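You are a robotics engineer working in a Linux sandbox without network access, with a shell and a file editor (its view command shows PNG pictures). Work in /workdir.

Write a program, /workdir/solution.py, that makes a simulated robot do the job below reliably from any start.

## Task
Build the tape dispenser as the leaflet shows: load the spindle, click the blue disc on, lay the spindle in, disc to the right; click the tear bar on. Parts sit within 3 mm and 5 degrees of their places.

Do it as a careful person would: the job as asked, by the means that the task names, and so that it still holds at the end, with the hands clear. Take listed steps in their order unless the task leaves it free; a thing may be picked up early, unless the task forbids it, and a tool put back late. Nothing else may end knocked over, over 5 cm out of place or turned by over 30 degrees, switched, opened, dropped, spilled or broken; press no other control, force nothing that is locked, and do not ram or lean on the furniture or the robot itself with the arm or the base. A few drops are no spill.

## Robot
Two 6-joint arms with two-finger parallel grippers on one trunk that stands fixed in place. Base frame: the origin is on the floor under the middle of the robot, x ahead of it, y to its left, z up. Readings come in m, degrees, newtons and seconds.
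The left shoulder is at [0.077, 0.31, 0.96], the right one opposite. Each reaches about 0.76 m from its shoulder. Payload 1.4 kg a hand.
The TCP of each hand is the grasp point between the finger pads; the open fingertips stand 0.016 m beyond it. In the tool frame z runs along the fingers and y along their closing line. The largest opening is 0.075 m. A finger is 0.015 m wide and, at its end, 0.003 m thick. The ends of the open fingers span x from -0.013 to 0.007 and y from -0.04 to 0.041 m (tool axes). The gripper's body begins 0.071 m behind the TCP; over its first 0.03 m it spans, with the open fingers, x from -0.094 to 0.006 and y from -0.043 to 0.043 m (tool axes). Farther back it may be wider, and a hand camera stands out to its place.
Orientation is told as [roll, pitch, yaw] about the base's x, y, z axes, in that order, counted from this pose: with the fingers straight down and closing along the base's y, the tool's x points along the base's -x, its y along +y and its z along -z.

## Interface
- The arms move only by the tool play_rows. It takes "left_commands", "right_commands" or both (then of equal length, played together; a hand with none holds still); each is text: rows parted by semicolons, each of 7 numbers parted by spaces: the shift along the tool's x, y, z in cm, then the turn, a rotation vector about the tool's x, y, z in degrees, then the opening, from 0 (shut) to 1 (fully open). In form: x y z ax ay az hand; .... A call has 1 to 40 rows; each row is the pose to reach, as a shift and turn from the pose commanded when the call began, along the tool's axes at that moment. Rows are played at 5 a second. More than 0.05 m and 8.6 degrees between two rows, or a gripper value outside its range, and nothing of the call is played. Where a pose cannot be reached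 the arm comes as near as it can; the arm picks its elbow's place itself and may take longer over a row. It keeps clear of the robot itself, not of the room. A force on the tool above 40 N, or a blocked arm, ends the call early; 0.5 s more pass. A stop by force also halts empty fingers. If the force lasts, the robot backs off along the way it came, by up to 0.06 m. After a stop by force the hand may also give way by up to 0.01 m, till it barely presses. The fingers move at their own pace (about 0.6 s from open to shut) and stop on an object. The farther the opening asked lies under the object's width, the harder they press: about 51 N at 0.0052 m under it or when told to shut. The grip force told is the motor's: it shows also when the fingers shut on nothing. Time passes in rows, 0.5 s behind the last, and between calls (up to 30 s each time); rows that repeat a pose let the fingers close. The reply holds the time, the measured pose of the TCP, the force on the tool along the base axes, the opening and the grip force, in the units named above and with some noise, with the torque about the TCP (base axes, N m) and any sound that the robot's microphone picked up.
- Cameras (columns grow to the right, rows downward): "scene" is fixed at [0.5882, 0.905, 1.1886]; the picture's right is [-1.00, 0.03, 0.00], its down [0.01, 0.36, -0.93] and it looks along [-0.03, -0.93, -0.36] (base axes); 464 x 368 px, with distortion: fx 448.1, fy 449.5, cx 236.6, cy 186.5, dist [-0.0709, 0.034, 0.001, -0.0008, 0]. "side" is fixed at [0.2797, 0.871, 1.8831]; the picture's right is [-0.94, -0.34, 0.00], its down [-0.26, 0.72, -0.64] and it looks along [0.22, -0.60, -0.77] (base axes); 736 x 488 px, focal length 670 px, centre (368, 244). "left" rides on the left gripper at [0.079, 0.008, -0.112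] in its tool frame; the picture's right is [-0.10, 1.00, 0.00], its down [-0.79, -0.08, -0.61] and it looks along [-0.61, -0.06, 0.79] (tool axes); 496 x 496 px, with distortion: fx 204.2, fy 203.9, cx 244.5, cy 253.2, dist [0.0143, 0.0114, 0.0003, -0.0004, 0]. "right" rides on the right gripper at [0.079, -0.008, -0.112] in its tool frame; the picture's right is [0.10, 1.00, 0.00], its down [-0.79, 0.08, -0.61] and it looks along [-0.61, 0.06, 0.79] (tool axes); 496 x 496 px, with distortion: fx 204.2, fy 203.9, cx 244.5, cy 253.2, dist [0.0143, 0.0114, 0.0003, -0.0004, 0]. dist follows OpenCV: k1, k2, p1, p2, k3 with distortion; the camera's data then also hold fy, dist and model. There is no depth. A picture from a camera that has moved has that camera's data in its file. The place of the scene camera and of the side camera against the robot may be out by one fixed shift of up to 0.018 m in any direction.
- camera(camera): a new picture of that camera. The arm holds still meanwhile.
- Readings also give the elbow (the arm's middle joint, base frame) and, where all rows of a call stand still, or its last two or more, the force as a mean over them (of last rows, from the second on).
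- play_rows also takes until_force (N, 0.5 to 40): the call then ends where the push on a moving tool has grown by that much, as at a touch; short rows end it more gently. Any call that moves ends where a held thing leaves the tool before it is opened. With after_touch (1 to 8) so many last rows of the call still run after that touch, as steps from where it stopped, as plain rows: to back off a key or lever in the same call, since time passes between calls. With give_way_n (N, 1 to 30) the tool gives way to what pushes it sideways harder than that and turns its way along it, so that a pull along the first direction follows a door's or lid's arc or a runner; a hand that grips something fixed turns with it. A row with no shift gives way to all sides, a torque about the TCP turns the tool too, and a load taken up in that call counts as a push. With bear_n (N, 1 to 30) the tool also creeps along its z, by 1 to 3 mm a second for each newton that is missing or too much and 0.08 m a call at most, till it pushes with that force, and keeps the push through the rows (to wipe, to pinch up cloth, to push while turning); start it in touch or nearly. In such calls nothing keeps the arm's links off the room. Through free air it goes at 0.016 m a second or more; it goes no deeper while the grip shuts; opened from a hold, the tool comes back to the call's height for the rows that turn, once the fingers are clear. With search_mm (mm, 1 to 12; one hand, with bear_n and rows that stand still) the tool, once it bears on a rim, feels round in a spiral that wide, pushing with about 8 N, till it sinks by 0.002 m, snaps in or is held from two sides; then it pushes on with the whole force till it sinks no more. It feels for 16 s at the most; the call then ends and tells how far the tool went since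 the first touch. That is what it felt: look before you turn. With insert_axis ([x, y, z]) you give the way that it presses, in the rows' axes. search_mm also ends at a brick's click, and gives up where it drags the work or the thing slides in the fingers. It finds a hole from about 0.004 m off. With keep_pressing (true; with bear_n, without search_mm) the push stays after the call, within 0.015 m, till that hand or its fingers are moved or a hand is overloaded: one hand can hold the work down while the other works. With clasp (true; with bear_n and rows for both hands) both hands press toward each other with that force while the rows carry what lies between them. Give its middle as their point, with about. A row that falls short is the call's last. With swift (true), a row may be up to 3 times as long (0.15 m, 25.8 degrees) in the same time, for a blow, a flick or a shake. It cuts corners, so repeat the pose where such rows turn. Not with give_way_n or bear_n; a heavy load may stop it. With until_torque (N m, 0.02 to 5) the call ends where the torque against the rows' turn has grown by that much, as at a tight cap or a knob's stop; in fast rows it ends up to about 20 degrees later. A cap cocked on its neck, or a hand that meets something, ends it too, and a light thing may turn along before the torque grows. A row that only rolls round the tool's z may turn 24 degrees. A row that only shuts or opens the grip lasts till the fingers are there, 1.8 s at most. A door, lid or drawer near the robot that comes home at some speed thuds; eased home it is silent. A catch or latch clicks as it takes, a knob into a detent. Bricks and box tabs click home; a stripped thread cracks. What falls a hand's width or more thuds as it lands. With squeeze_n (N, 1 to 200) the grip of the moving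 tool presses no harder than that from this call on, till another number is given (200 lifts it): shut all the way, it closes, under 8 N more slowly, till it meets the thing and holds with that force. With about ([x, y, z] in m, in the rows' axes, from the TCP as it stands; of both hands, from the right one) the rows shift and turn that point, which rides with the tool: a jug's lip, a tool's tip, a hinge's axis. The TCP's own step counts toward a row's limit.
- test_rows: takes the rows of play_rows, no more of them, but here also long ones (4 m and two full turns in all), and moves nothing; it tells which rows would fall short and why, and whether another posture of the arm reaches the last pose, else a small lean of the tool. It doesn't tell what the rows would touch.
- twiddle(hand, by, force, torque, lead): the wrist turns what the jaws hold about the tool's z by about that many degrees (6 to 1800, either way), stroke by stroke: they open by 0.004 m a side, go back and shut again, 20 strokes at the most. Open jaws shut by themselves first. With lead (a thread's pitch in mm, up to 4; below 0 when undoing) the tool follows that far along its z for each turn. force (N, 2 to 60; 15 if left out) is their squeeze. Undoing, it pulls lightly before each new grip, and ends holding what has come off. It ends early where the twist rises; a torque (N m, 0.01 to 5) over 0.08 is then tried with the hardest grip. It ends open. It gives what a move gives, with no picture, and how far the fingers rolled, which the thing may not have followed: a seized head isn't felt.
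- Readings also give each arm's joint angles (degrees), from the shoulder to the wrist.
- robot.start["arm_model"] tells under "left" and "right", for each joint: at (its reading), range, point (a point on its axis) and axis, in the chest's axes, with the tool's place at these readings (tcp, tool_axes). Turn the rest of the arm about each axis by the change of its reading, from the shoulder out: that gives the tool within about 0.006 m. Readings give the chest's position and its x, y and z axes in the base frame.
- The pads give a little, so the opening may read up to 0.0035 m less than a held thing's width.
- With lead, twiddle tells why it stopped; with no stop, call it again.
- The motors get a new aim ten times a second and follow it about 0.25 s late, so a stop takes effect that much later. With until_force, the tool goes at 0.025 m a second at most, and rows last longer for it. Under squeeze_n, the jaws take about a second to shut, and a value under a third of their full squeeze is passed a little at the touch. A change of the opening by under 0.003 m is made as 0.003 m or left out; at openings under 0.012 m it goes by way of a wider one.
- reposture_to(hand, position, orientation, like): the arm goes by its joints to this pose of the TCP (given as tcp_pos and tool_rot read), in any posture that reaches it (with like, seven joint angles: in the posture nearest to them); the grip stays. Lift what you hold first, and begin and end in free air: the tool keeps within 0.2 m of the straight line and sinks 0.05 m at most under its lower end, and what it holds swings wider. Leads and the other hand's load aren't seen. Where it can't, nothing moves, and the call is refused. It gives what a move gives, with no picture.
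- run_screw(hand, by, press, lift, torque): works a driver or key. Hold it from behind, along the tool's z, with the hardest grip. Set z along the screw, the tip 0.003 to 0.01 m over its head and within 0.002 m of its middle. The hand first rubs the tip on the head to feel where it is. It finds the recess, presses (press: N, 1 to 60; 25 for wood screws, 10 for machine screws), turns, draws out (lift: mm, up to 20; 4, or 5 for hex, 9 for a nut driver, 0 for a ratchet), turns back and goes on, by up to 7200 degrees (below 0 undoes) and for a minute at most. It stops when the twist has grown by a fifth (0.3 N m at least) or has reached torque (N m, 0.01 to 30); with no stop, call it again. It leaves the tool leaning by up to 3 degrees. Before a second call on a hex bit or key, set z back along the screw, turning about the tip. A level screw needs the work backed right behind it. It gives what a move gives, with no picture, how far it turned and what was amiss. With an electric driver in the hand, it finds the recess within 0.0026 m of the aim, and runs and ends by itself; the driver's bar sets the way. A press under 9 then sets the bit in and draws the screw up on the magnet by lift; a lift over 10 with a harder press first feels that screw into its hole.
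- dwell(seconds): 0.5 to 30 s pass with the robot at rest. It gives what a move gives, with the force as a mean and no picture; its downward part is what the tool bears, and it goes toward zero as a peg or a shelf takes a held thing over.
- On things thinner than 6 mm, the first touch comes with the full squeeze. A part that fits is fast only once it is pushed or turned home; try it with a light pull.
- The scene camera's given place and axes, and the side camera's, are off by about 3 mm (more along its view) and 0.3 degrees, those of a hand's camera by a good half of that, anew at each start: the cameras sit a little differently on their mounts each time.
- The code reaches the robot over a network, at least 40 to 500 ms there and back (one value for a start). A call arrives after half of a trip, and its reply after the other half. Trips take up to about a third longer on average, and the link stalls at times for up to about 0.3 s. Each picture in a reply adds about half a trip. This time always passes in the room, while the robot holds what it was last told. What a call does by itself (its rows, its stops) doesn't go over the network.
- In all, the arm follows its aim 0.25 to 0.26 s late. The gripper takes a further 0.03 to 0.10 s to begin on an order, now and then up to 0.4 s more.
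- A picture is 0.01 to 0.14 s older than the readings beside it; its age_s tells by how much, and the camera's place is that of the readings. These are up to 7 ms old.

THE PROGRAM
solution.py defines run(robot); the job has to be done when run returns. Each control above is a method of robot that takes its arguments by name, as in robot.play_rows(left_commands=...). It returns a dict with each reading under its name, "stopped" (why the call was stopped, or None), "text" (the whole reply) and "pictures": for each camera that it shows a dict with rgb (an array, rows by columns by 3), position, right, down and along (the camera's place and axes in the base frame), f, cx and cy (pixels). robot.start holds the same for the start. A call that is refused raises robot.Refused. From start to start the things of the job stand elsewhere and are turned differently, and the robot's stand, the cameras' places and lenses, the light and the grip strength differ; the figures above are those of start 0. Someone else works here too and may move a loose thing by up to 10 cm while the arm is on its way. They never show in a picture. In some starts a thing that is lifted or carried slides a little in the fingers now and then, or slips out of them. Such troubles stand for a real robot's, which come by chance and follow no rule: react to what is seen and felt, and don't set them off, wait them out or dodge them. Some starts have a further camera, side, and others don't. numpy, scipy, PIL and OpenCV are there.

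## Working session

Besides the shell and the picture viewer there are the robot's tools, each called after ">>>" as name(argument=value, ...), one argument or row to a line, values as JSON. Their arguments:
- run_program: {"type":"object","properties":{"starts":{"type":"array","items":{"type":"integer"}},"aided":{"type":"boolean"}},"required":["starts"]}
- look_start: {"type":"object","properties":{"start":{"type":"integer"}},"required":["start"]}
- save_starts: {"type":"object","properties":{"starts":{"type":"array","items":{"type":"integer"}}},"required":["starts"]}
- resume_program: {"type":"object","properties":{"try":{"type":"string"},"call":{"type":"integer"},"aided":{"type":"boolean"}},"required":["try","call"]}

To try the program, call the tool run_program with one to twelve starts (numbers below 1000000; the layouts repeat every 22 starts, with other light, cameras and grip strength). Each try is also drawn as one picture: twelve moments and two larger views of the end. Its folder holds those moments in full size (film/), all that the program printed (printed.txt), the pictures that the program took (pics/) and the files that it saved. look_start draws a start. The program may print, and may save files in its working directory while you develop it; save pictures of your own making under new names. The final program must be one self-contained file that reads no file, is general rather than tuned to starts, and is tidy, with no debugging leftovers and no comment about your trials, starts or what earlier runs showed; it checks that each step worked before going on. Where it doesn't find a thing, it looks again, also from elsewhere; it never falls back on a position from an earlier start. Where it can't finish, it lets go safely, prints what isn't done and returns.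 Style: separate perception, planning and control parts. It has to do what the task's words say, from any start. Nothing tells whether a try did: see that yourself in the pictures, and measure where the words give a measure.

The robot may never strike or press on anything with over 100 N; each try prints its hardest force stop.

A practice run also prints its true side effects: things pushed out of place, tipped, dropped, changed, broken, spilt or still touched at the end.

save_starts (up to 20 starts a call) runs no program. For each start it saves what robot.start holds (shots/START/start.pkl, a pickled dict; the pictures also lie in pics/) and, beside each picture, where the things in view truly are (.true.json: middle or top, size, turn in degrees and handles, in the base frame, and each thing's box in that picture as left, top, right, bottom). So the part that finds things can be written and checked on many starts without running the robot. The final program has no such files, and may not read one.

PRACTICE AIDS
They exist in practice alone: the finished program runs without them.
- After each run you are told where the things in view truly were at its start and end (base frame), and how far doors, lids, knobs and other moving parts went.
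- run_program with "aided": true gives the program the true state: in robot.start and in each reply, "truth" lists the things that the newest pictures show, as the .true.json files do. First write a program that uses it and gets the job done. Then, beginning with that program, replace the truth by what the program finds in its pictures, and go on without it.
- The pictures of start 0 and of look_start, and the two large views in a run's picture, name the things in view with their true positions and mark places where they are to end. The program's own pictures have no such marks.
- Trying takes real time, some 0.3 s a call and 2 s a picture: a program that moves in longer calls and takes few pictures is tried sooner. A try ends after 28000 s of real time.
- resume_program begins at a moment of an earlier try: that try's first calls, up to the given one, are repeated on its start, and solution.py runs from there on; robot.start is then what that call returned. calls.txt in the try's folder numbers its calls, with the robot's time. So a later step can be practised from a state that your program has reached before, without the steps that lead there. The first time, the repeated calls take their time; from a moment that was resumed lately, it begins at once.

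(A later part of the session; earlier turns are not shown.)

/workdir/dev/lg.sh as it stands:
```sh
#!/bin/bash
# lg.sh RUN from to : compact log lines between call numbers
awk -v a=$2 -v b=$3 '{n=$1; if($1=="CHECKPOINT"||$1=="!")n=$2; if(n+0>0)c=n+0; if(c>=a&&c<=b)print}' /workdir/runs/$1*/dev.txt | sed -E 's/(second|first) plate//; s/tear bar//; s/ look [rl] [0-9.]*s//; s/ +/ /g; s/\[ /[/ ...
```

View /workdir/v/a.png

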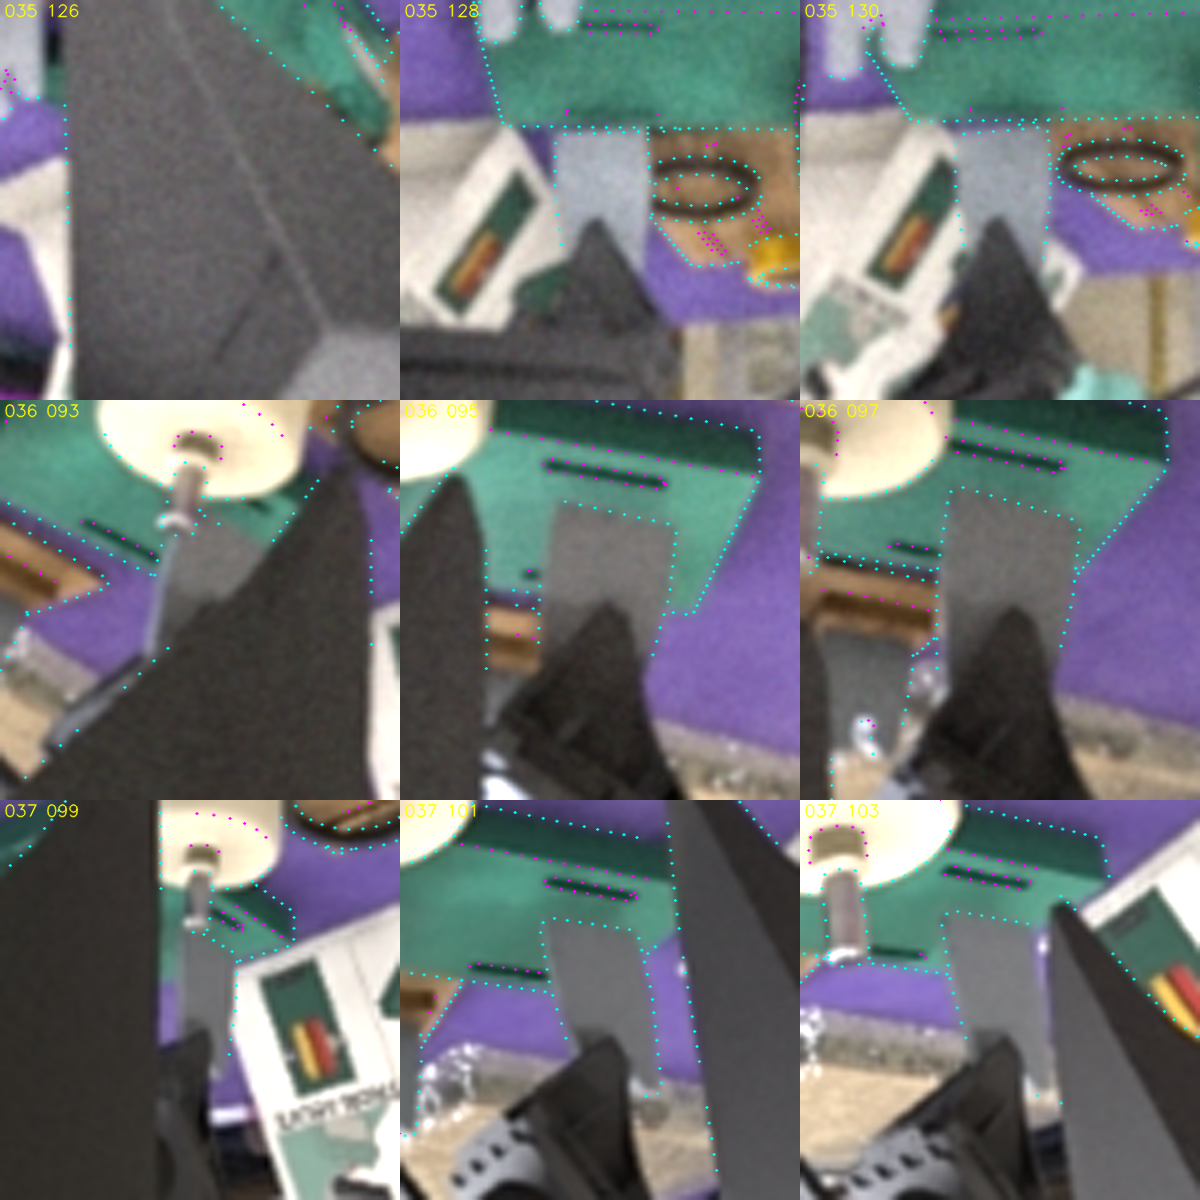

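```bash
cd /workdir; dev/lg.sh 034_start50 259 318; echo; dev/lg.sh 034_start52 256 290 | head -30
```

```text
259 spindle 177/0.59 te [-4.9 -7.8 2.9] low 786 tilt 90/90
INSPECT spindle [0.6 0.3 -1.3] 1
CHECKPOINT 259 STEP ridge #0 t=798s
PLAN right cost 12.5 pitch 70 w 70 via table [375. -335. 0.]
262 70/0.86 te [-3.7 -5.4 1.7] low 750 tilt 90/89
264 73/0.84 te [-4.6 -5.2 2.3] low 750 tilt 90/91
SETBACK the has moved
CHECKPOINT 266 STEP ridge #1 t=834s
PLAN right cost 16.5 pitch 70 w 70 via table [375. -335. 0.]
268 72/0.88 te [-4.8 -4.3 2.4] low 750 tilt 90/91
270 84/0.86 te [-4.7 -4.3 2.1] low 750 tilt 90/92
275 63/0.84 te [-4.3 -4.9 2.4] low 751 tilt 90/93
277 64/0.78 te [-4.3 -4.7 2.1] low 800 tilt 90/92
280 63/0.85 te [-4.2 -5.2 1.3] low 798 tilt 23/23
280 seen off [3.1 0.4 50. ] rot [1.9 0.3 0.2] F [-1.2 1.6 1.1]
282 63/0.83 te [-3.9 -6.2 1.5] low 776 tilt 25/25
282 seen off [0.8 0.1 27.9] rot [-0.3 0.1 0.1] F [-0.5 -0.2 1.6]
283 go 21.9 off [0.5 0.1 22.2] rot [-0.4 -0.2 0.1] F [-0.1 0.5 1.9]
284 go 16.2 off [1.5 -0.5 16. ] rot [-0.4 -0.5 0.2] F [-1.8 1.4 2.1]
285 go 10.0 off [1.5 -0.4 10.1] rot [-0.3 -0.6 0.3] F [-2.4 2.1 1.9]
286 go 4.5 off [2.7 -1.2 8.7] rot [-0.1 -0.3 -0.3] F [-0.3 0.4 8.4]
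287 63/0.85 te [-3.6 -5.1 1.9] low 756 tilt 25/25
287 seen off [2.6 -0.9 7.4] rot [-0.2 -0.2 -0.3] F [-0.3 0.4 8.4]
288 go 1.4 off [2.6 -1.4 9.3] rot [-0.2 -0.2 -0.3] F [2.5 -0.5 13.4]
289 63/0.85 te [-3.7 -6.1 1.7] low 756 tilt 25/25
289 seen off [2.7 -0.9 7.6] rot [0. -0.2 -0.3] F [2.5 -0.5 13.4]
SETBACK the sticks on its way in
CHECKPOINT 291 STEP ridge #2 t=939s
PLAN right cost 6.9 pitch 70 w 70 via table [425. -360. 0.]
293 63/0.86 te [-4.1 -5.4 2. ] low 796 tilt 25/25
293 seen off [-2.1 2.5 48.4] rot [0.2 0.6 -0.2] F [2.5 -2.7 -2.1]
295 63/0.86 te [-3.8 -5.5 2.7] low 778 tilt 24/25
295 seen off [-0.2 0.5 29.8] rot [-0.1 -0.2 0.1] F [-1.9 2.4 1.9]
296 go 23.8 off [-0.4 0.1 24.7] rot [0.1 -0. 0.1] F [-2. 2.2 2.2]
297 go 18.7 off [-0.3 0. 19.4] rot [-0. -0.1 -0.3] F [-0.1 -0.7 1.1]
298 go 13.4 off [1.2 -0.2 14.8] rot [-0.1 -0.3 0.1] F [-1. 0.7 1.9]
299 go 8.8 off [-0.6 -0.3 9.5] rot [-0.3 -0. 0.2] F [-0.4 0.6 2.1]
300 go 4.5 off [0.4 0.5 9.7] rot [0.3 -0.1 0.1] F [-4.3 1.8 7.8]
301 63/0.82 te [-3.4 -5.5 2.2] low 757 tilt 24/25
301 seen off [-0.6 -0.5 9.2] rot [0. 0. -0.2] F [-4.3 1.8 7.8]
302 go 12.2 off [-1.2 1. 12.3] rot [0.4 0.4 -0.3] F [1.4 -1.6 -3.2]
304 63/0.79 te [-3.9 -5.4 1.3] low 761 tilt 24/25
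304 seen off [-1.2 -0.6 13. ] rot [-0.2 0.2 -0.1] F [0.7 -1. -2.1]
305 go 7.0 off [-0.3 -0.2 7.8] rot [-0.2 0. 0.1] F [-2.3 1.2 2.7]
306 go 4.5 off [-0.2 -0.1 9.1] rot [-0.2 0.1 0. ] F [-0.3 -3.4 9.2]
307 63/0.81 te [-3.8 -5.4 1.4] low 756 tilt 24/25
307 seen off [-1.2 1.4 8.9] rot [-0.2 0.1 0.3] F [-0.3 -3.4 9.2]
308 go 11.9 off [-1.5 1. 12. ] rot [0.3 0.7 -0.1] F [1. -0.2 -1.9]
310 63/0.76 te [-3.1 -5.4 1.8] low 761 tilt 24/25
310 seen off [-0.9 -1.6 13.5] rot [0.2 0.3 0.2] F [-1.6 2.9 1.8]
311 go 7.5 off [0.2 -2.9 8.8] rot [0. 0. 0.1] F [-0.5 1.1 1.8]
312 go 4.5 off [1.2 -1.9 11.2] rot [0.6 -0.5 0. ] F [-1.8 0.3 8.6]
313 63/0.78 te [-3.7 -5.8 1.4] low 759 tilt 23/24
313 seen off [-0.3 -2.1 10.8] rot [0.6 -0.3 -0.1] F [-1.8 0.3 8.6]
314 go 13.8 off [-1.2 -2.3 12.6] rot [0.1 0. -0.2] F [1.9 -2. -3.3]
316 63/0.80 te [-3.7 -5.6 2. ] low 761 tilt 24/25
316 seen off [-0.4 5.6 13.3] rot [0.3 0.5 -0.1] F [1.5 -2.4 -2.9]
318 63/0.80 te [-3.2 -5.4 1.8] low 761 tilt 24/25
318 seen off [0.2 5.4 13.5] rot [0.2 0.4 -0.1] F [0.9 -0.5 -1.8]

CHECKPOINT 256 STEP notches #0 t=729s
PLAN right cost 7.7 pitch 70 w 70 
261 34/0.65 te [0.2 0.2 3.5] low 750 tilt 90/89
263 82/0.72 te [0.3 0. 3.2] low 750 tilt 90/89
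267 59/0.55 te [-0.1 0.1 2.5] low 750 tilt 90/90
269 59/0.57 te [-0.2 0.4 3.1] low 798 tilt 90/90
274 base 379/0.68 60/0.79 te [-5.1 0.3 2.2] low 871 tilt 1/1
274 seen off [0.4 2.3 33.7] rot [0.5 1.1 0.2] F [0.3 -0.2 2.1]
277 base 433/0.62 60/0.75 te [-5.6 1.1 3. ] low 850 tilt 10/10
277 seen off [-1.7 -5.7 13.8] rot [9.9 -0.2 0.5] F [-0.3 0.2 -0.1]
280 base 468/0.61 60/0.72 te [-5.1 0.3 2.7] low 848 tilt 10/10
280 seen off [-0.9 -1.9 11.9] rot [10. -0.2 -0.1] F [1.5 0.8 -0.9]
281 go 5.9 off [-1.3 -3.7 7.7] rot [10. 0.2 -0.3] F [-0. -0. 2.8]
282 go 1.7 off [-2. -4.4 5.6] rot [9.7 0.7 -0.3] F [0. -0.2 2.2]
283 go 1.5 off [-1.9 -5. 5.1] rot [9.5 0.9 -0.1] F [3. 1.2 1.3]
284 base 522/0.57 46/0.76 te [-4.4 -0.3 3.3] low 842 tilt 9/9
284 seen off [-2.5 -4.1 5.7] rot [9.5 1. -0.2] F [3. 1.2 1.3]
285 go 8.7 off [-1.4 -4.9 9.2] rot [9.5 0.7 0.1] F [6.1 1.8 -5.1]
288 base 499/0.63 57/0.70 te [-5. -0.1 2.7] low 845 tilt 10/10
288 seen off [0.3 -3.7 8.8] rot [10.1 -0.1 0.1] F [0.5 -0.3 -3. ]
289 go 2.8 off [-1.4 -5.2 6.9] rot [9.8 0.5 0.2] F [-1.1 -0.7 2.7]
290 go 1.5 off [-1. -5.4 6.3] rot [9.6 0.7 -0.1] F [-0.5 -0.4 3.9]
```

```bash
cd /workdir; dev/lg.sh 034_start61 382 425 | head -34; echo;  dev/lg.sh 034_start61 228 250; dev/lg.sh 034_start61 0 25
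```

```text
382 spindle 168/0.61 te [-2.6 10.9 3.5] low 777 tilt 90/90
INSPECT spindle [0.6 0. -1.5] 0
CHECKPOINT 382 STEP ridge #0 t=1324s
PLAN right cost 3.4 pitch 10 w 18 
387 70/0.81 te [1. 12. 2.2] low 758 tilt 0/5
389 88/0.46 te [1.2 10.7 -4.8] low 758 tilt 0/89
SETBACK the has moved
CHECKPOINT 391 STEP ridge #1 t=1344s
PLAN right cost 7.3 pitch 70 w 70 
394 34/0.17 MISSED {'tear bar'} te [1.3 10.6 -5. ] low 758 tilt 0/89
SETBACK the isn't where it was
CHECKPOINT 396 STEP ridge #2 t=1358s
398 66/0.64 te [2.5 10.9 -2. ] low 758 tilt 0/88
CHECKPOINT 398 STEP ridge #3 t=1362s
PLAN right cost 8.4 pitch 80 w 70 
400 70/0.61 te [1.8 12.5 2. ] low 758 tilt 0/15
SETBACK the has moved
CHECKPOINT 402 STEP ridge #4 t=1370s
PLAN right cost 4.2 pitch 10 w 18 
405 72/0.83 te [1.7 11.1 2.3] low 758 tilt 0/6
407 88/0.44 te [1.6 9.1 -4.5] low 758 tilt 0/89
SETBACK the has moved
CHECKPOINT 409 STEP ridge #5 t=1388s
PLAN right cost 9.6 pitch 80 w 70 
412 60/0.66 te [1.8 11.6 2.3] low 758 tilt 0/6
SETBACK the has moved
CHECKPOINT 414 STEP ridge #6 t=1419s
PLAN right cost 4.7 pitch 10 w 18 
416 44/0.79 te [1.8 11.1 0.3] low 758 tilt 0/1
418 83/0.71 te [1.8 10.5 0.9] low 758 tilt 0/1
422 47/0.71 te [1.3 10.1 1.6] low 758 tilt 0/1
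424 46/0.83 te [1.1 10.1 1.8] low 809 tilt 0/1

230 disc 104/0.69 te [-1.1 11. 3.2] low 766 tilt 0/0
232 disc 104/0.69 te [-0.2 11.5 3.3] low 815 tilt 0/0
235 spindle 319/0.69 disc 103/0.65 te [-4.3 11.3 1. ] low 930 tilt 1/1
235 seen off [-0.8 1.3 65.4] rot [-0.3 0.6 0.1] F [-4.6 -6.7 -2.4]
237 spindle 303/0.69 disc 104/0.66 te [-4.2 10.8 2. ] low 906 tilt 0/0
237 seen off [1.6 -1. 40.2] rot [0.1 -0.3 -0. ] F [1.2 1.7 0.3]
239 spindle 300/0.73 disc 103/0.66 te [-4.6 10.6 1.8] low 910 tilt 1/1
239 seen off [-0.4 0.4 44.5] rot [0.2 -0.3 -0.4] F [-4.3 -6.5 -2.1]
240 go 38.5 off [-2. 0. 37.7] rot [-0.2 0.3 0.2] F [-1.4 -0.5 1. ]
241 go 31.7 off [-0.7 -1.6 30.7] rot [-0.2 0.3 -0. ] F [-0.3 -0. 1.6]
242 go 24.7 off [-1.7 -0.9 22.7] rot [-0.4 0.3 0.1] F [-2.3 -3.3 0.3]
243 go 16.7 off [-0.2 -1.2 16.8] rot [-0.2 0.4 -0. ] F [-0.7 -0.1 1.8]
244 go 10.8 off [2.3 2.9 13.8] rot [0.5 -0.8 -0.1] F [1.1 1.6 5.2]
245 spindle 251/0.64 disc 104/0.64 te [-4.2 10.4 2.4] low 880 tilt 0/0
245 seen off [0.2 -0.3 12.3] rot [2.5 -1.7 -0.2] F [1.1 1.6 5.2]
246 go 6.3 off [4.4 2.9 13.1] rot [0.8 -1.3 -0. ] F [-2.9 -4.8 4. ]
247 spindle 250/0.63 disc 104/0.64 te [-3.6 10.7 1.7] low 879 tilt 2/1
247 seen off [0.4 0.1 12.7] rot [2.6 -3.5 -0.1] F [-2.9 -4.8 4. ]
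248 go 15.7 off [0.1 0.5 16.1] rot [0.2 -0. 0.2] F [-5.5 -6.9 -1.9]
250 spindle 231/0.66 disc 104/0.67 te [-3.5 10.1 1.8] low 879 tilt 6/6
250 seen off [0.7 2.5 16.9] rot [-1.2 0.7 0. ] F [-4.2 -6.6 -1.1]
 5 
 8 
 11 
 14 
 17 
 20 
 22 68/0.84 te [-1.2 11.8 0.8] low 758 tilt 0/0
CHECKPOINT 22 STEP socket #0 t=72s
PLAN spindle left cost 0.1 pitch 10 w 12 
 25 spindle 90/0.69 te [-4. 10.5 0.4] low 758 tilt 0/0
```

```bash
cd /workdir && wc -l src/*.py && cat src/g_arm.py
```

```text
   155 src/a_geometry.py
   270 src/b_models.py
   233 src/c_filter.py
   261 src/d_vision.py
   251 src/e_finder.py
   335 src/f_planning.py
   234 src/g_arm.py
   212 src/h_hands.py
   169 src/i_job.py
  2120 total


# ======================================================================================
# Control
# ======================================================================================

class Setback(Exception):
    """A step didn't go as planned; the job takes stock and tries again."""


class Arm:
    """Moves one arm by its joints, allowing for their friction and their softness."""

    STIFFNESS = np.array([250, 320, 400, 15, 17, 15])  # N m per radian
    # How far each joint rests behind its command after turning backward, and forward. Refined while working.
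    LAG = np.array([[-0.25, -0.35, 0.0, -0.5, -0.6, -0.6], [0.25, 0.1, 0.55, 0.55, 0.6, 0.8]]) * DEG
    ROW_SHIFT, ROW_TURN, ROWS_PER_CALL = 0.04, 6 * DEG, 26
    PUSHES, HARDEST = (10, 18, 25, 31, 37, 43, 49, 55), 35

    def __init__(self, robot, scene, side):
        self.robot, self.scene, self.side, self.kinematics = robot, scene, side, scene.kinematics[side]
        self.take(robot.start)
        self.command, self.command_known = self.angles, False
        self.opening, self.lag, self.preload, self.clicks = FULL_OPENING, self.LAG.copy(), np.zeros(6), 0
        self.hold = NO_HOLD

    @property
    def pose(self):
        return self.scene.pose(self.side)

    def take(self, reply):
        self.reading = read_pose(reply, self.side)
        self.angles = self.scene.read_arm(self.side, self.reading)
        self.force = np.array(reply.get(self.side + "_mean force", reply[self.side + "_contact_force"]))
        self.width = self.scene.opening[self.side] = reply[self.side + "_opening"]
        self.scene.flex(self.side, max(self.force[2] - 1.5, 0))

    def listen(self, reply):
        self.clicks += any(sound in str(reply.get("heard")) for sound in ("snap", "click"))

    def synchronise(self):
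        """Rows count from the commanded pose, which a stop leaves unknown. This sets it anew, in free air."""
        if not self.command_known:
            position, command = self.reading[:3, 3], self.kinematics.solve(self.reading)
            orientation = Rotation.from_matrix(self.reading[:3, :3] @ DOWN).as_euler("xyz", degrees=True)
            try:
                self.take(self.robot.reposture_to(hand=self.side, position=position.tolist(), orientation=orientation.tolist()))
            except self.robot.Refused:
                return
            self.command, self.command_known = command, True

    def play(self, commands, **options):
        for first in range(0, len(commands), self.ROWS_PER_CALL):
            part = np.array(commands[first:first + self.ROWS_PER_CALL])
            twists = twist_of(inverse(self.kinematics.forward(self.command)) @ self.kinematics.forward(part))
            rows = np.c_[twists[:, :3] * 100, twists[:, 3:] / DEG, np.full(len(part), self.opening / FULL_OPENING)]
            text = ";".join(" ".join(f"{value:.4f}" for value in row) for row in rows)
            reply = self.robot.play_rows(**{self.side + "_commands": text}, **options)
            self.take(reply)
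            self.command = part[-1]
            self.listen(reply)
            if reply["stopped"]:
                self.command, self.command_known, self.preload = self.angles, False, np.zeros(6)
                raise Setback(f"the {self.side} arm stopped: {reply['stopped']}")
        return reply

    def timed(self, corners, pace):
        """One set of joint angles per row along the corners, starting and ending gently."""
        fine = np.concatenate([np.linspace(a, b, 20, endpoint=False) for a, b in zip(corners, corners[1:])] + [corners[-1:]])
        poses = self.kinematics.forward(fine)
        steps = twist_of(inverse(poses[:-1]) @ poses[1:])
        shifts, turns = np.linalg.norm(steps[:, :3], axis=1), np.linalg.norm(steps[:, 3:], axis=1)
        way = np.r_[0, np.cumsum(np.maximum(shifts / self.ROW_SHIFT, turns / self.ROW_TURN) + 1e-9)]
        time = np.linspace(0, 1, 3 + int(1.5 * way[-1] / pace))
        return np.stack([np.interp(way[-1] * time**2 * (3 - 2 * time), way, joint) for joint in fine.T], 1)

    def move(self, corners, pace=1.0, push=None):
        """Goes through these joint angles, and ends pushing with that force (base axes) if one is given."""
        path, preload = self.timed(np.array([self.angles, *corners]), pace), np.zeros(6)
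        if push is not None:
            preload = push @ self.kinematics.jacobian(path[-1], self.kinematics.forward(path[-1])[:3, 3])[:3] / self.STIFFNESS
        rows = max(len(path), 2 + int(np.abs(preload - self.preload).max() / (1.5 * DEG)))
        path = np.stack([np.interp(np.linspace(0, len(path) - 1, rows), np.arange(len(path)), joint) for joint in path.T], 1)
        offset, commands = self.command - self.angles - self.preload, []
        for before, angles, extra in zip(path, path[1:], np.linspace(self.preload, preload, rows)[1:]):
            offset = np.clip(offset + 8 * (angles - before), *self.lag)
            commands.append(angles + offset + extra)
        self.preload = preload
        lead_in = np.linspace(self.command, commands[0], 2 + int(np.abs(commands[0] - self.command).max() / (1.5 * DEG)))
        self.play([*lead_in[1:-1], *commands, *commands[-1:] * 2])
        return np.isclose(offset, self.lag)

    def glide(self, corners, pace=1.0):
        """A move through free air; where it ends tells more about the joints' lag."""
        in_use = self.move(corners, pace)
        if differ(*self.kinematics.forward(np.array([corners[-1], self.angles])), 0.03, 9):
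            raise Setback(f"the {self.side} arm doesn't get there")
        error = np.clip(corners[-1] - self.angles, -DEG, DEG)
        self.lag = np.clip(self.lag + (0.25 + 0.35 * in_use) * error * in_use.any(0), -3 * DEG, 3 * DEG)
        self.lag.sort(0)

    def line(self, tool):
        """Joint angles along the straight way to a pose."""
        start = self.scene.hand_at(self.side, self.angles)
        angles = self.scene.angles_for(self.side, start @ pose_of(np.linspace(0, twist_of(inverse(start) @ tool), 5)[1:]))
        if self.kinematics.margin(angles).min() < min(-5, self.kinematics.margin(self.angles)):
            raise Setback(f"out of the {self.side} arm's reach")
        return angles

    def miss(self, tool):
        """How far the hand is from a pose, in base axes: its shift and its turn."""
        return (twist_of(inverse(self.pose) @ tool).reshape(2, 3) @ self.pose[:3, :3].T).ravel()

    def settle(self, tool, within=(1.5 * MM, 2.5 * MM), tries=4, pace=0.4):
        """Goes straight to a pose and corrects till it is met, sideways and in height."""
        for _ in range(tries):
            self.glide(self.line(tool), pace)
            miss = self.miss(tool)
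            if np.linalg.norm(miss[:2]) < within[0] and abs(miss[2]) < within[1] and np.linalg.norm(miss[3:]) < DEG:
                break

    def relax(self):
        self.move([self.angles], push=np.zeros(3))

    def press(self, tool):
        """Pushes down at this pose, harder and harder till something clicks, and steers against drifting off."""
        clicks, aim = self.clicks, tool
        for force in self.PUSHES:
            if self.clicks == clicks and self.force[2] < self.HARDEST:
                self.move(self.line(aim)[-1:], 0.1, push=-force * Z)
                aim = shift(*np.clip(0.7 * self.miss(tool)[:2], -3 * MM, 3 * MM)) @ aim

    def grip(self, opening):
        self.opening = opening
        self.play([self.command] * 5)


class Fitting:
    """Works a held thing into its seat by sight and touch. Offsets count from its place, along the parent's axes."""

    STEP, CLOSE, TOUCH, TRIES = 6 * MM, 1.5 * MM, 3.5, 10

    def __init__(self, hands, arm, name, seat, goal, end):
        self.hands, self.arm, self.scene = hands, arm, arm.scene
        self.name, self.seat, self.goal, self.end = name, seat, goal, end
        # The point of the thing that leads, how far it is kept aside, and how the thing leans about it.
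        self.point, self.aside, self.lean = apply(goal, seat.middle), np.zeros(3), pose()
        self.tight = np.array([X, Y])

    def tool(self, height):
        local = pose(p=self.point + self.aside + height * Z) @ self.lean @ pose(p=-self.point) @ self.goal
        return self.scene.pose(self.seat.parent) @ local @ self.scene.relative(self.arm.side, self.name)

    def offset(self):
        return apply(self.scene.relative(self.name, self.seat.parent) @ inverse(self.goal), self.point) - self.point

    def height(self):
        return self.offset()[2]

    def look(self):
        self.hands.confirm(self.arm, self.seat.parent)

    def go(self, height, pace=0.1):
        self.arm.move(self.arm.line(self.tool(height)), pace)

    def aim(self, height):
        """Holds the thing at that height and corrects till it is seen to be in line."""
        for _ in range(3):
            self.arm.settle(self.tool(height), (self.seat.within, 2.5 * MM), tries=2)
            self.look()
            if np.linalg.norm(self.tight @ (self.offset() - self.aside)) < max(self.seat.within, MM):
                break

    def descend(self, bottom):
        """Lowers the thing step by step till it is there or held up."""
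        while (before := self.height()) > bottom + self.CLOSE:
            self.go(max(bottom - self.CLOSE, before - self.STEP))
            if self.arm.force[2] > self.TOUCH or not bottom + self.CLOSE < self.height() < before - self.CLOSE:
                self.look()
                if self.height() > max(before - self.CLOSE, bottom + self.CLOSE):
                    return False
        return True

    def sink(self, bottom):
        """Each time the thing is held up, lifts it off and tries again a little farther from the first aim."""
        aside, height = self.aside, self.seat.depth
        for k in range(self.TRIES):
            bias = np.array([np.cos(2.4 * k), np.sin(2.4 * k), 0]) * np.sqrt(max(k - 1, 0)) * self.seat.within
            self.aside = aside + bias @ self.tight.T @ self.tight
            self.aim(height + 3.5 * MM)
            if self.descend(bottom):
                return
            height = self.height()
            self.go(height + 3 * MM)
        raise Setback(f"the {self.name} doesn't go in")

    def dip(self, entry):
        """Leans the thing so that one end leads."""
        self.point, self.aside, self.tight = self.point + self.end, -entry.inset * unit(self.end), np.cross(Z, unit(self.end))[None]
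        self.lean = turn(self.tight[0], entry.lean)

    def straighten(self, entry, bottom):
        """With the leading end in, slides it against the seat's end and rights the thing there.

        If the trailing end lands on the rim, the thing is pushed on under light pressure till that end drops in.
        """
        first, lean, outward = self.height(), twist_of(self.lean), np.cross(self.tight[0], Z)
        across = self.offset() @ self.tight.T @ self.tight
        for share in (1, 0.65, 0.3, 0):
            self.lean = pose_of(share * lean)
            for push in (1, 1.6):
                self.aside = push * entry.inset * outward + across
                self.go(max(np.clip(first, self.height() - 2.5 * MM, self.height() - MM), bottom), pace=0.15)
                if self.height() < first + self.CLOSE:
                    break
        self.point, self.aside, self.tight = apply(self.goal, self.seat.middle), np.zeros(3), np.array([X, Y])
        self.look()

    def insert(self):
        """Takes the thing as far down as the fingers can go, which depends on how deep it sits in them."""
        seat, tools = self.seat, self.goal @ np.array([self.arm.hold.grip.tool, self.scene.relative(self.arm.side, self.name)])
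        bottom = seat.short + (seat.parent == "spindle") * (tools[0, 2, 3] - tools[1, 2, 3])
        enough = max(seat.enough, bottom)
        if seat.entry:
            scale = (1, 0.7, 1.3)[self.hands.jams[self.name] % 3]
            entry = seat.entry._replace(lean=scale * seat.entry.lean, bite=scale * seat.entry.bite)
            self.dip(entry)
            self.sink(seat.depth - entry.bite)
            self.straighten(entry, bottom)
        else:
            self.sink(enough)
        if not self.descend(bottom) and self.height() > enough + self.CLOSE:
            self.hands.jams[self.name] += 1
            raise Setback(f"the {self.name} sticks on its way in")
```

```bash
cd /workdir && cat src/h_hands.py
```

```text
class Hands:
    """The skills of both arms: looking, picking up, carrying, letting go and pressing down."""

    # Places of the left hand, as x, y, z, pitch and inward yaw; the right hand's are mirrored.
    PARK = (0.24, 0.45, 1.05, -20, 25)
    LOOKOUTS = ((0.26, 0.22, 1.07, -25, 0), (0.40, 0.12, 1.02, -12, 10), (0.40, 0.36, 1.0, -20, 65), (0.25, 0.26, 1.0, 0, 0))

    def __init__(self, robot):
        self.robot, self.scene = robot, Scene(robot.start)
        self.planner = Planner(self.scene)
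        self.arms = {side: Arm(robot, self.scene, side) for side in SIDES}
        self.missed, self.origins, self.jams = set(), {}, Counter()

    def held(self, arm):
        """What is in the fingers, then all that rides on it."""
        return sorted(self.scene.riders(arm.side), key=lambda name: len(self.scene.ancestors(name)))

    def hold(self, arm):
        """How the arm holds its load: as planned, unless the thing has slid far."""
        tool, grip = self.scene.relative(arm.side, self.held(arm)[0]), arm.hold.grip
        if differ(grip.tool, tool, 6 * MM, 10):
            arm.hold = Hold(0, arm.side, grip._replace(tool=tool))
        return arm.hold._replace(cost=0)

    def look(self, arm, *wanted, options=()):
        reply, load = self.robot.camera(camera=arm.side), self.held(arm)[:1]
        arm.listen(reply)
        for name in load:
            self.scene.recall(name, arm.side)
        look = Look(self.scene, reply["pictures"][arm.side], arm.side).update(wanted, [*self.wobble(wanted), *options])
        for name in load:
            self.scene.note_slip(name, arm.side)
        self.missed = (self.missed - look.seen) | (look.missed & set(wanted))
        return look

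    def wobble(self, wanted):
        """Options for a look at the standing spindle, which rocks. It may have dropped home, and so may its rings."""
        scene, loaded = self.scene, self.scene.riders("spindle")
        if scene.nodes["spindle"].parent != "roll board" or not set(wanted) & set(loaded):
            return []
        height = misfit(scene, "spindle", SEATS["socket"])[0][2]
        options = [("spindle", shift(z=[0, -height] if height > 5 * MM else [0]) @ scene.nodes["spindle"].local, spread(0.6, 0.7))]
        hanging = [name for name in RINGS if name in loaded and not seated(scene, name, SEATS[name])]
        return options + [(name, [scene.nodes[name].local, SEATS[name].local], spread(0.7, 1.5)) for name in hanging]

    def confirm(self, arm, name):
        """Looks whether the thing is still about where the plan has it."""
        scene, before = self.scene, self.scene.relative(name, "table")
        for link in ([name] + scene.ancestors(name))[-2:-1]:
            scene.unsettle(link, 0.7, 0.4)
        if name in self.look(arm, *KINDS.keys() & {name}).missed:
            raise Setback(f"the {name} isn't where it was")
        if differ(before, scene.relative(name, "table"), 0.015, 15):
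            raise Setback(f"the {name} has moved")

    def travel(self, arm, goal, opening=None):
        """Takes the arm to these joint angles, round all that is in the way, and on the way sets the empty fingers."""
        arm.synchronise()
        keep = opening is None or self.held(arm)
        corners = self.planner.route(arm.side, arm.angles, goal, (arm.width, arm.width if keep else opening), self.held(arm))
        for k in range(1, len(corners)):
            if not keep and k >= len(corners) - 2:
                arm.opening = opening
            if not np.allclose(corners[k - 1], corners[k]):
                arm.glide(corners[k:k + 1])

    def station(self, arm, place):
        x, y, z, pitch, yaw = place
        goal = arm.kinematics.solve(tool_pose((x, SIGN[arm.side] * y, z), (0, pitch, -SIGN[arm.side] * yaw)))
        if np.abs(goal - arm.angles).max() > 3 * DEG:
            self.travel(arm, goal, FULL_OPENING)

    def use(self, side):
        """Parks the other arm and gives this one."""
        self.station(self.arms[SIDES[side == "left"]], self.PARK)
        return self.arms[side]

    def survey(self, wanted, views=1):
        """Looks from one place after another, from that many at least, till all these things have been seen."""
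        missing = set(wanted)
        for count, (place, side) in enumerate(product(self.LOOKOUTS, SIDES), 1):
            arm = self.use(side)
            self.station(arm, place)
            missing -= self.look(arm, *wanted).seen
            missing |= self.missed & set(wanted)
            if not missing and count >= views:
                return
        self.scene.found -= missing & self.missed
        raise Setback("can't see the " + ", ".join(sorted(missing)))

    def close_up(self, name):
        """Takes a near look at the thing, or at the place where it was last."""
        scene, point = self.scene, apply(self.scene.pose(name), KINDS[name].shape.middle)
        if view := self.planner.viewing(np.minimum(point, (FAR, FAR, TABLE_HEIGHT + 0.07))):
            arm = self.use(view[0])
            self.travel(arm, scene.angles_for(arm.side, view[1]), FULL_OPENING)
            self.look(arm, name)

    def search(self, lost):
        """Looks for these things where they were last, then everywhere."""
        for name in sorted(lost & {*self.scene.known(), *self.origins}):
            self.close_up(name)
        if lost := lost & (KINDS.keys() - self.scene.known() | self.missed):
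            self.survey(lost)

    def pick(self, name, hold):
        scene, grip, arm = self.scene, hold.grip, self.use(hold.side)
        self.travel(arm, scene.angles_for(arm.side, scene.pose(name) @ grip.tool @ shift(z=-STAND_OFF)), FULL_OPENING)
        self.confirm(arm, name)
        arm.opening, near = grip.opening, shift(z=-0.022)
        arm.settle(scene.pose(name) @ grip.tool @ near, tries=1, pace=0.25)
        self.confirm(arm, name)
        arm.settle(scene.pose(name) @ grip.tool @ near, (MM, 3 * MM), tries=1 + 2 * (grip.opening - grip.width < 0.01))
        arm.settle(scene.pose(name) @ grip.tool, tries=3, pace=0.25)
        arm.grip(0)
        if not -3.5 * MM < arm.width - grip.width < 2.5 * MM:
            raise Setback(f"the fingers didn't close on the {name}")
        self.origins[name] = Seat("table", scene.relative(name, "table"), 0.04, MM, 4 * MM)
        scene.grasp(name, arm.side, grip.tool)
        arm.hold = hold
        self.look(arm)
        arm.move(arm.line(shift(z=LIFT) @ arm.pose), pace=0.3)
        self.look(arm)
        return arm

    def hover(self, arm, seat):
        """Brings the held thing over its seat."""
        name = self.held(arm)[0]
        cost, goal, end = self.planner.placing(name, self.hold(arm), seat)
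        if cost == np.inf:
            raise Setback(f"the {name} can't be put there as it is held")
        fitting = Fitting(self, arm, name, seat, goal, end)
        self.travel(arm, self.scene.angles_for(arm.side, fitting.tool(seat.depth + HOVER)))
        fitting.look()
        return fitting

    def put_down_plan(self, arm):
        """The hold and the place for getting rid of the arm's load; if need be, it goes back where it came from."""
        name = self.held(arm)[0]
        hold, place = self.planner.stopover(name, [self.hold(arm)])
        return (hold, place) if place else (self.hold(arm), self.origins[name])

    def let_go(self, arm):
        arm.relax()
        arm.grip(min(arm.width + 0.012, FULL_OPENING))
        arm.move(arm.line(arm.pose @ shift(z=-STAND_OFF)), pace=0.3)

    def release(self, fitting):
        offset, _, goal = misfit(self.scene, fitting.name, fitting.seat)
        self.scene.attach(fitting.name, fitting.seat.parent)
        self.let_go(fitting.arm)
        self.inspect(fitting.arm, fitting.name, fitting.seat, goal, offset[2])

    def inspect(self, arm, name, seat, goal, height):
        """Looks how far the thing has gone down from that height; a ring may also hang askew on the drum."""
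        scene, deviation = self.scene, spread((0.7, 0.7, 3), (3, 3, 1))
        poses = shift(z=np.arange(0, max(height, 0) + 4 * MM, 6 * MM)) @ goal
        if name in RINGS and seat.parent == "spindle":
            askew = turn(turn(Z, [0, 90, 180, 270])[:, :3, 0], 14 if name == "spacer" else 5)
            poses = np.r_[poses, (poses[2::2, None] @ askew).reshape(-1, 4, 4)]
            for below in RINGS[:RINGS.index(name)]:
                scene.put(below, "spindle", SEATS[below].local, spread(0.5, 0.5))
        scene.put(name, seat.parent, goal, deviation)
        look = self.look(arm, name, options=[(name, poses, deviation)])
        if name in look.missed or not entered(scene, name, seat):
            scene.attach(name, "table")
        elif scene.built_in(name) and seated(scene, name, seat):
            scene.put(name, seat.parent, goal, spread(0.5, 0.5 if seat.parent == "spindle" else 1))

    def tap(self, name, seat, click):
        """Presses the highest side of a thing down into its seat with the shut fingertips."""
        scene, point = self.scene, np.multiply(TAP_POINTS[name], MM)
        offset, _, goal = misfit(scene, name, seat)
        points, homes = (apply(scene.pose(seat.parent) @ T @ KINDS[name].symmetry, point)
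                         for T in (scene.relative(name, seat.parent), goal))
        top = points[points[:, 2].argmax()]
        home = homes[np.linalg.norm(homes - top + offset[2] * Z, axis=1).argmin()]
        hold, drop = self.planner.tapping(name, home), max(top[2] - home[2], 0)
        if hold.side is None or hold.cost == np.inf:
            raise Setback(f"no arm can get at the {name}")
        arm, tool = self.use(hold.side), scene.relative(name, seat.parent) @ hold.grip.tool

        def above(height):
            return shift(z=height) @ scene.pose(seat.parent) @ tool

        self.travel(arm, scene.angles_for(arm.side, above(drop + HOVER)), 0)
        self.confirm(arm, seat.parent)
        arm.settle(above(drop + 6 * MM), (MM, 2.5 * MM))
        for height in np.linspace(drop, -MM, 2 + int(drop / Fitting.STEP)):
            if arm.force[2] < 18:
                arm.move(arm.line(above(height)), 0.15)
        if click:
            arm.press(above(-MM))
        arm.move(arm.line(above(drop + HOVER)), 0.3)
        self.inspect(arm, name, seat, goal, offset[2])

    def recover(self):
        """After a setback: sees what is still in the fingers and takes the hands out of the work."""
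        for arm in self.arms.values():
            self.planner.troubles[arm.side].append(arm.angles)
            for name in self.held(arm)[:1]:
                arm.grip(0)
                if arm.width < 2 * MM:
                    self.scene.attach(name, "table")
                    self.scene.found.discard(name)
            if arm.pose[2, 3] < TABLE_HEIGHT + 0.19 and self.held(arm):
                arm.move([self.planner.raised(arm.side, arm.angles, arm.reading[2, 3] + LIFT)], pace=0.3)
            elif arm.pose[2, 3] < TABLE_HEIGHT + 0.19:
                arm.grip(min(max(arm.opening, arm.width + 0.012), FULL_OPENING))
                arm.move(arm.line(arm.pose @ shift(z=-STAND_OFF)), pace=0.3)
```

```bash
cd /workdir && cat src/i_job.py
```

```text
# Each step by its seat: what it is, and the parts that may go there.
STEPS = {
    "socket": ("stand the spindle in its socket", ("spindle",)),
    "left slot": ("stand a side plate in the left slot", PLATES),
    "right slot": ("stand a side plate in the right slot", PLATES),
    "red roll": ("put the red roll on the spindle", ("red roll",)),
    "spacer": ("put the spacer on the spindle", ("spacer",)),
    "yellow roll": ("put the yellow roll on the spindle", ("yellow roll",)),
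    "boss": ("click the blue disc on", ("disc",)),
    "notches": ("lay the spindle in, disc to the right", ("spindle",)),
    "ridge": ("click the tear bar on", ("tear bar",)),
}
CLICKING = ("boss", "ridge")


class Job:
    """Always works at the first step that the scene shows to be undone."""

    ATTEMPTS, TAPS = 12, 3

    def __init__(self, robot):
        self.robot, self.hands = robot, Hands(robot)
        self.scene, self.planner = self.hands.scene, self.hands.planner
        self.clicked, self.attempts, self.taps = set(), Counter(), Counter()

    def occupant(self, step):
        """The part that has entered the step's seat, if any."""
        scene, seat = self.scene, SEATS[step]
        for name in STEPS[step][1]:
            if name in scene.found - self.hands.missed and scene.nodes[name].parent not in SIDES and entered(scene, name, seat):
                if scene.nodes[name].parent != seat.parent:
                    scene.attach(name, seat.parent)
                return name
        return None

    def done(self, step):
        seat = SEATS[step]
        if step in CLICKING:
            return step in self.clicked
        if "boss" in self.clicked and seat.parent in ("spindle", "roll board"):
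            return True
        if (name := self.occupant(step)) is None:
            return False
        left_to_next = abs(misfit(self.scene, name, seat)[0][2]) < seat.loose or name in RINGS and self.taps[name] == self.TAPS
        return left_to_next or seated(self.scene, name, seat)

    def undone(self):
        return [step for step in STEPS if not self.done(step)]

    def bar_goes_first(self):
        """Whether the tear bar has to be set on its ridge now, since the laid-in spindle would wall that in."""
        waiting = self.scene.nodes["spindle"].parent in ("table", "roll board") and not self.occupant("ridge")
        return waiting and self.planner.walled_in("tear bar", SEATS["ridge"], "spindle", SEATS["notches"])

    def advance(self, step):
        """Does the next thing that the step needs."""
        if step == "notches" and self.bar_goes_first():
            self.work("ridge", click=False)
        else:
            self.work(step, step in CLICKING)

    def work(self, step, click):
        hands, seat = self.hands, SEATS[step]
        lost = {seat.parent, *STEPS[step][1]} & (KINDS.keys() - self.scene.known() | hands.missed)
        name = self.occupant(step)
        if lost:
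            hands.search(lost)
        elif name in TAP_POINTS and self.taps[name] < self.TAPS:
            self.taps[name] += 1
            with self.listening(step, name):
                hands.tap(name, seat, click)
        elif STEPS[step][1] is PLATES and self.occupant("notches"):
            raise Setback("the spindle lies on the plates")
        else:
            self.bring(step, click)

    @contextmanager
    def listening(self, step, name):
        """Notes whether the thing clicks into the step's seat meanwhile; if so, it is known to be home."""
        before = sum(arm.clicks for arm in self.hands.arms.values())
        try:
            yield
        finally:
            if step in CLICKING and sum(arm.clicks for arm in self.hands.arms.values()) > before:
                self.clicked.add(step)
                self.scene.put(name, SEATS[step].parent, misfit(self.scene, name, SEATS[step])[2], spread(0.3, 0.3))

    def plan(self, step):
        """Which part to take, how, and where to: into the step's seat or to a stopover."""
        hands, names, plans = self.hands, set(STEPS[step][1]), []
        spare = [SEATS["right slot"]] if step == "left slot" and not self.occupant("right slot") else []
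        if step == "right slot":
            names.discard(self.occupant("left slot"))
        loads = {hands.held(arm)[0]: arm for arm in hands.arms.values() if hands.held(arm)}
        for name in sorted(names & {self.occupant(step)} or names & set(loads) or names):
            family = GRIPS["reel" if step == "notches" else name]
            holds = [hands.hold(loads[name])] if name in loads else self.planner.pickings(name, family)
            plans.append((name, *self.planner.transfer(name, family, SEATS[step], holds, spare)))
        name, hold, place = min(plans, key=lambda plan: plan[1].cost)
        for other in loads:
            if other != name or hold is NO_HOLD:
                return other, *hands.put_down_plan(loads[other])
        return name, hold, place

    def bring(self, step, click):
        hands, (name, hold, place) = self.hands, self.plan(step)
        self.taps[name] = 0
        if hold is NO_HOLD:
            self.scene.unsettle(name, 2, 4)
            hands.close_up(name)
            raise Setback(f"found no way to take the {name}")
        arm = hands.arms[hold.side] if hands.held(hands.arms[hold.side]) else hands.pick(name, hold)
        fitting, click = hands.hover(hands.use(arm.side), place), click and place is SEATS[step]
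        try:
            with self.listening(step, name):
                clicks = arm.clicks
                fitting.insert()
                if click and arm.clicks == clicks:
                    arm.press(fitting.tool(-MM))
        except Setback:
            if step not in self.clicked:
                raise
        if step in self.clicked:
            hands.let_go(arm)
        elif click:
            raise Setback(f"the {name} doesn't click")
        else:
            hands.release(fitting)

    def attempt(self, action, *arguments):
        """Runs an action; if it meets a setback, says so and frees the hands."""
        try:
            action(*arguments)
        except (Setback, self.robot.Refused) as setback:
            print("Setback:", setback)
            with suppress(Setback, self.robot.Refused):
                self.hands.recover()

    def build(self):
        while (undone := self.undone()) and self.attempts[undone[0]] < self.ATTEMPTS:
            self.attempts[undone[0]] += 1
            self.attempt(self.advance, undone[0])

    def clear(self, arm):
        """Puts down what the arm still holds and parks it."""
        hands = self.hands
        if hands.held(arm):
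            fitting = hands.hover(hands.use(arm.side), hands.put_down_plan(arm)[1])
            fitting.insert()
            hands.release(fitting)
        hands.station(arm, hands.PARK)

    def run(self):
        self.attempt(self.hands.survey, KINDS, 6)
        self.attempt(self.hands.close_up, "tear bar")
        self.build()
        if not self.undone():
            self.attempt(self.hands.survey, ("base", "spindle", "tear bar", *PLATES), 2)
            self.build()
        for arm in 2 * list(self.hands.arms.values()):
            self.attempt(self.clear, arm)
        undone = [STEPS[step][0] for step in self.undone()]
        print("Not done: " + "; ".join(undone) if undone else "The tape dispenser is built.")


def run(robot):
    Job(robot).run()
```

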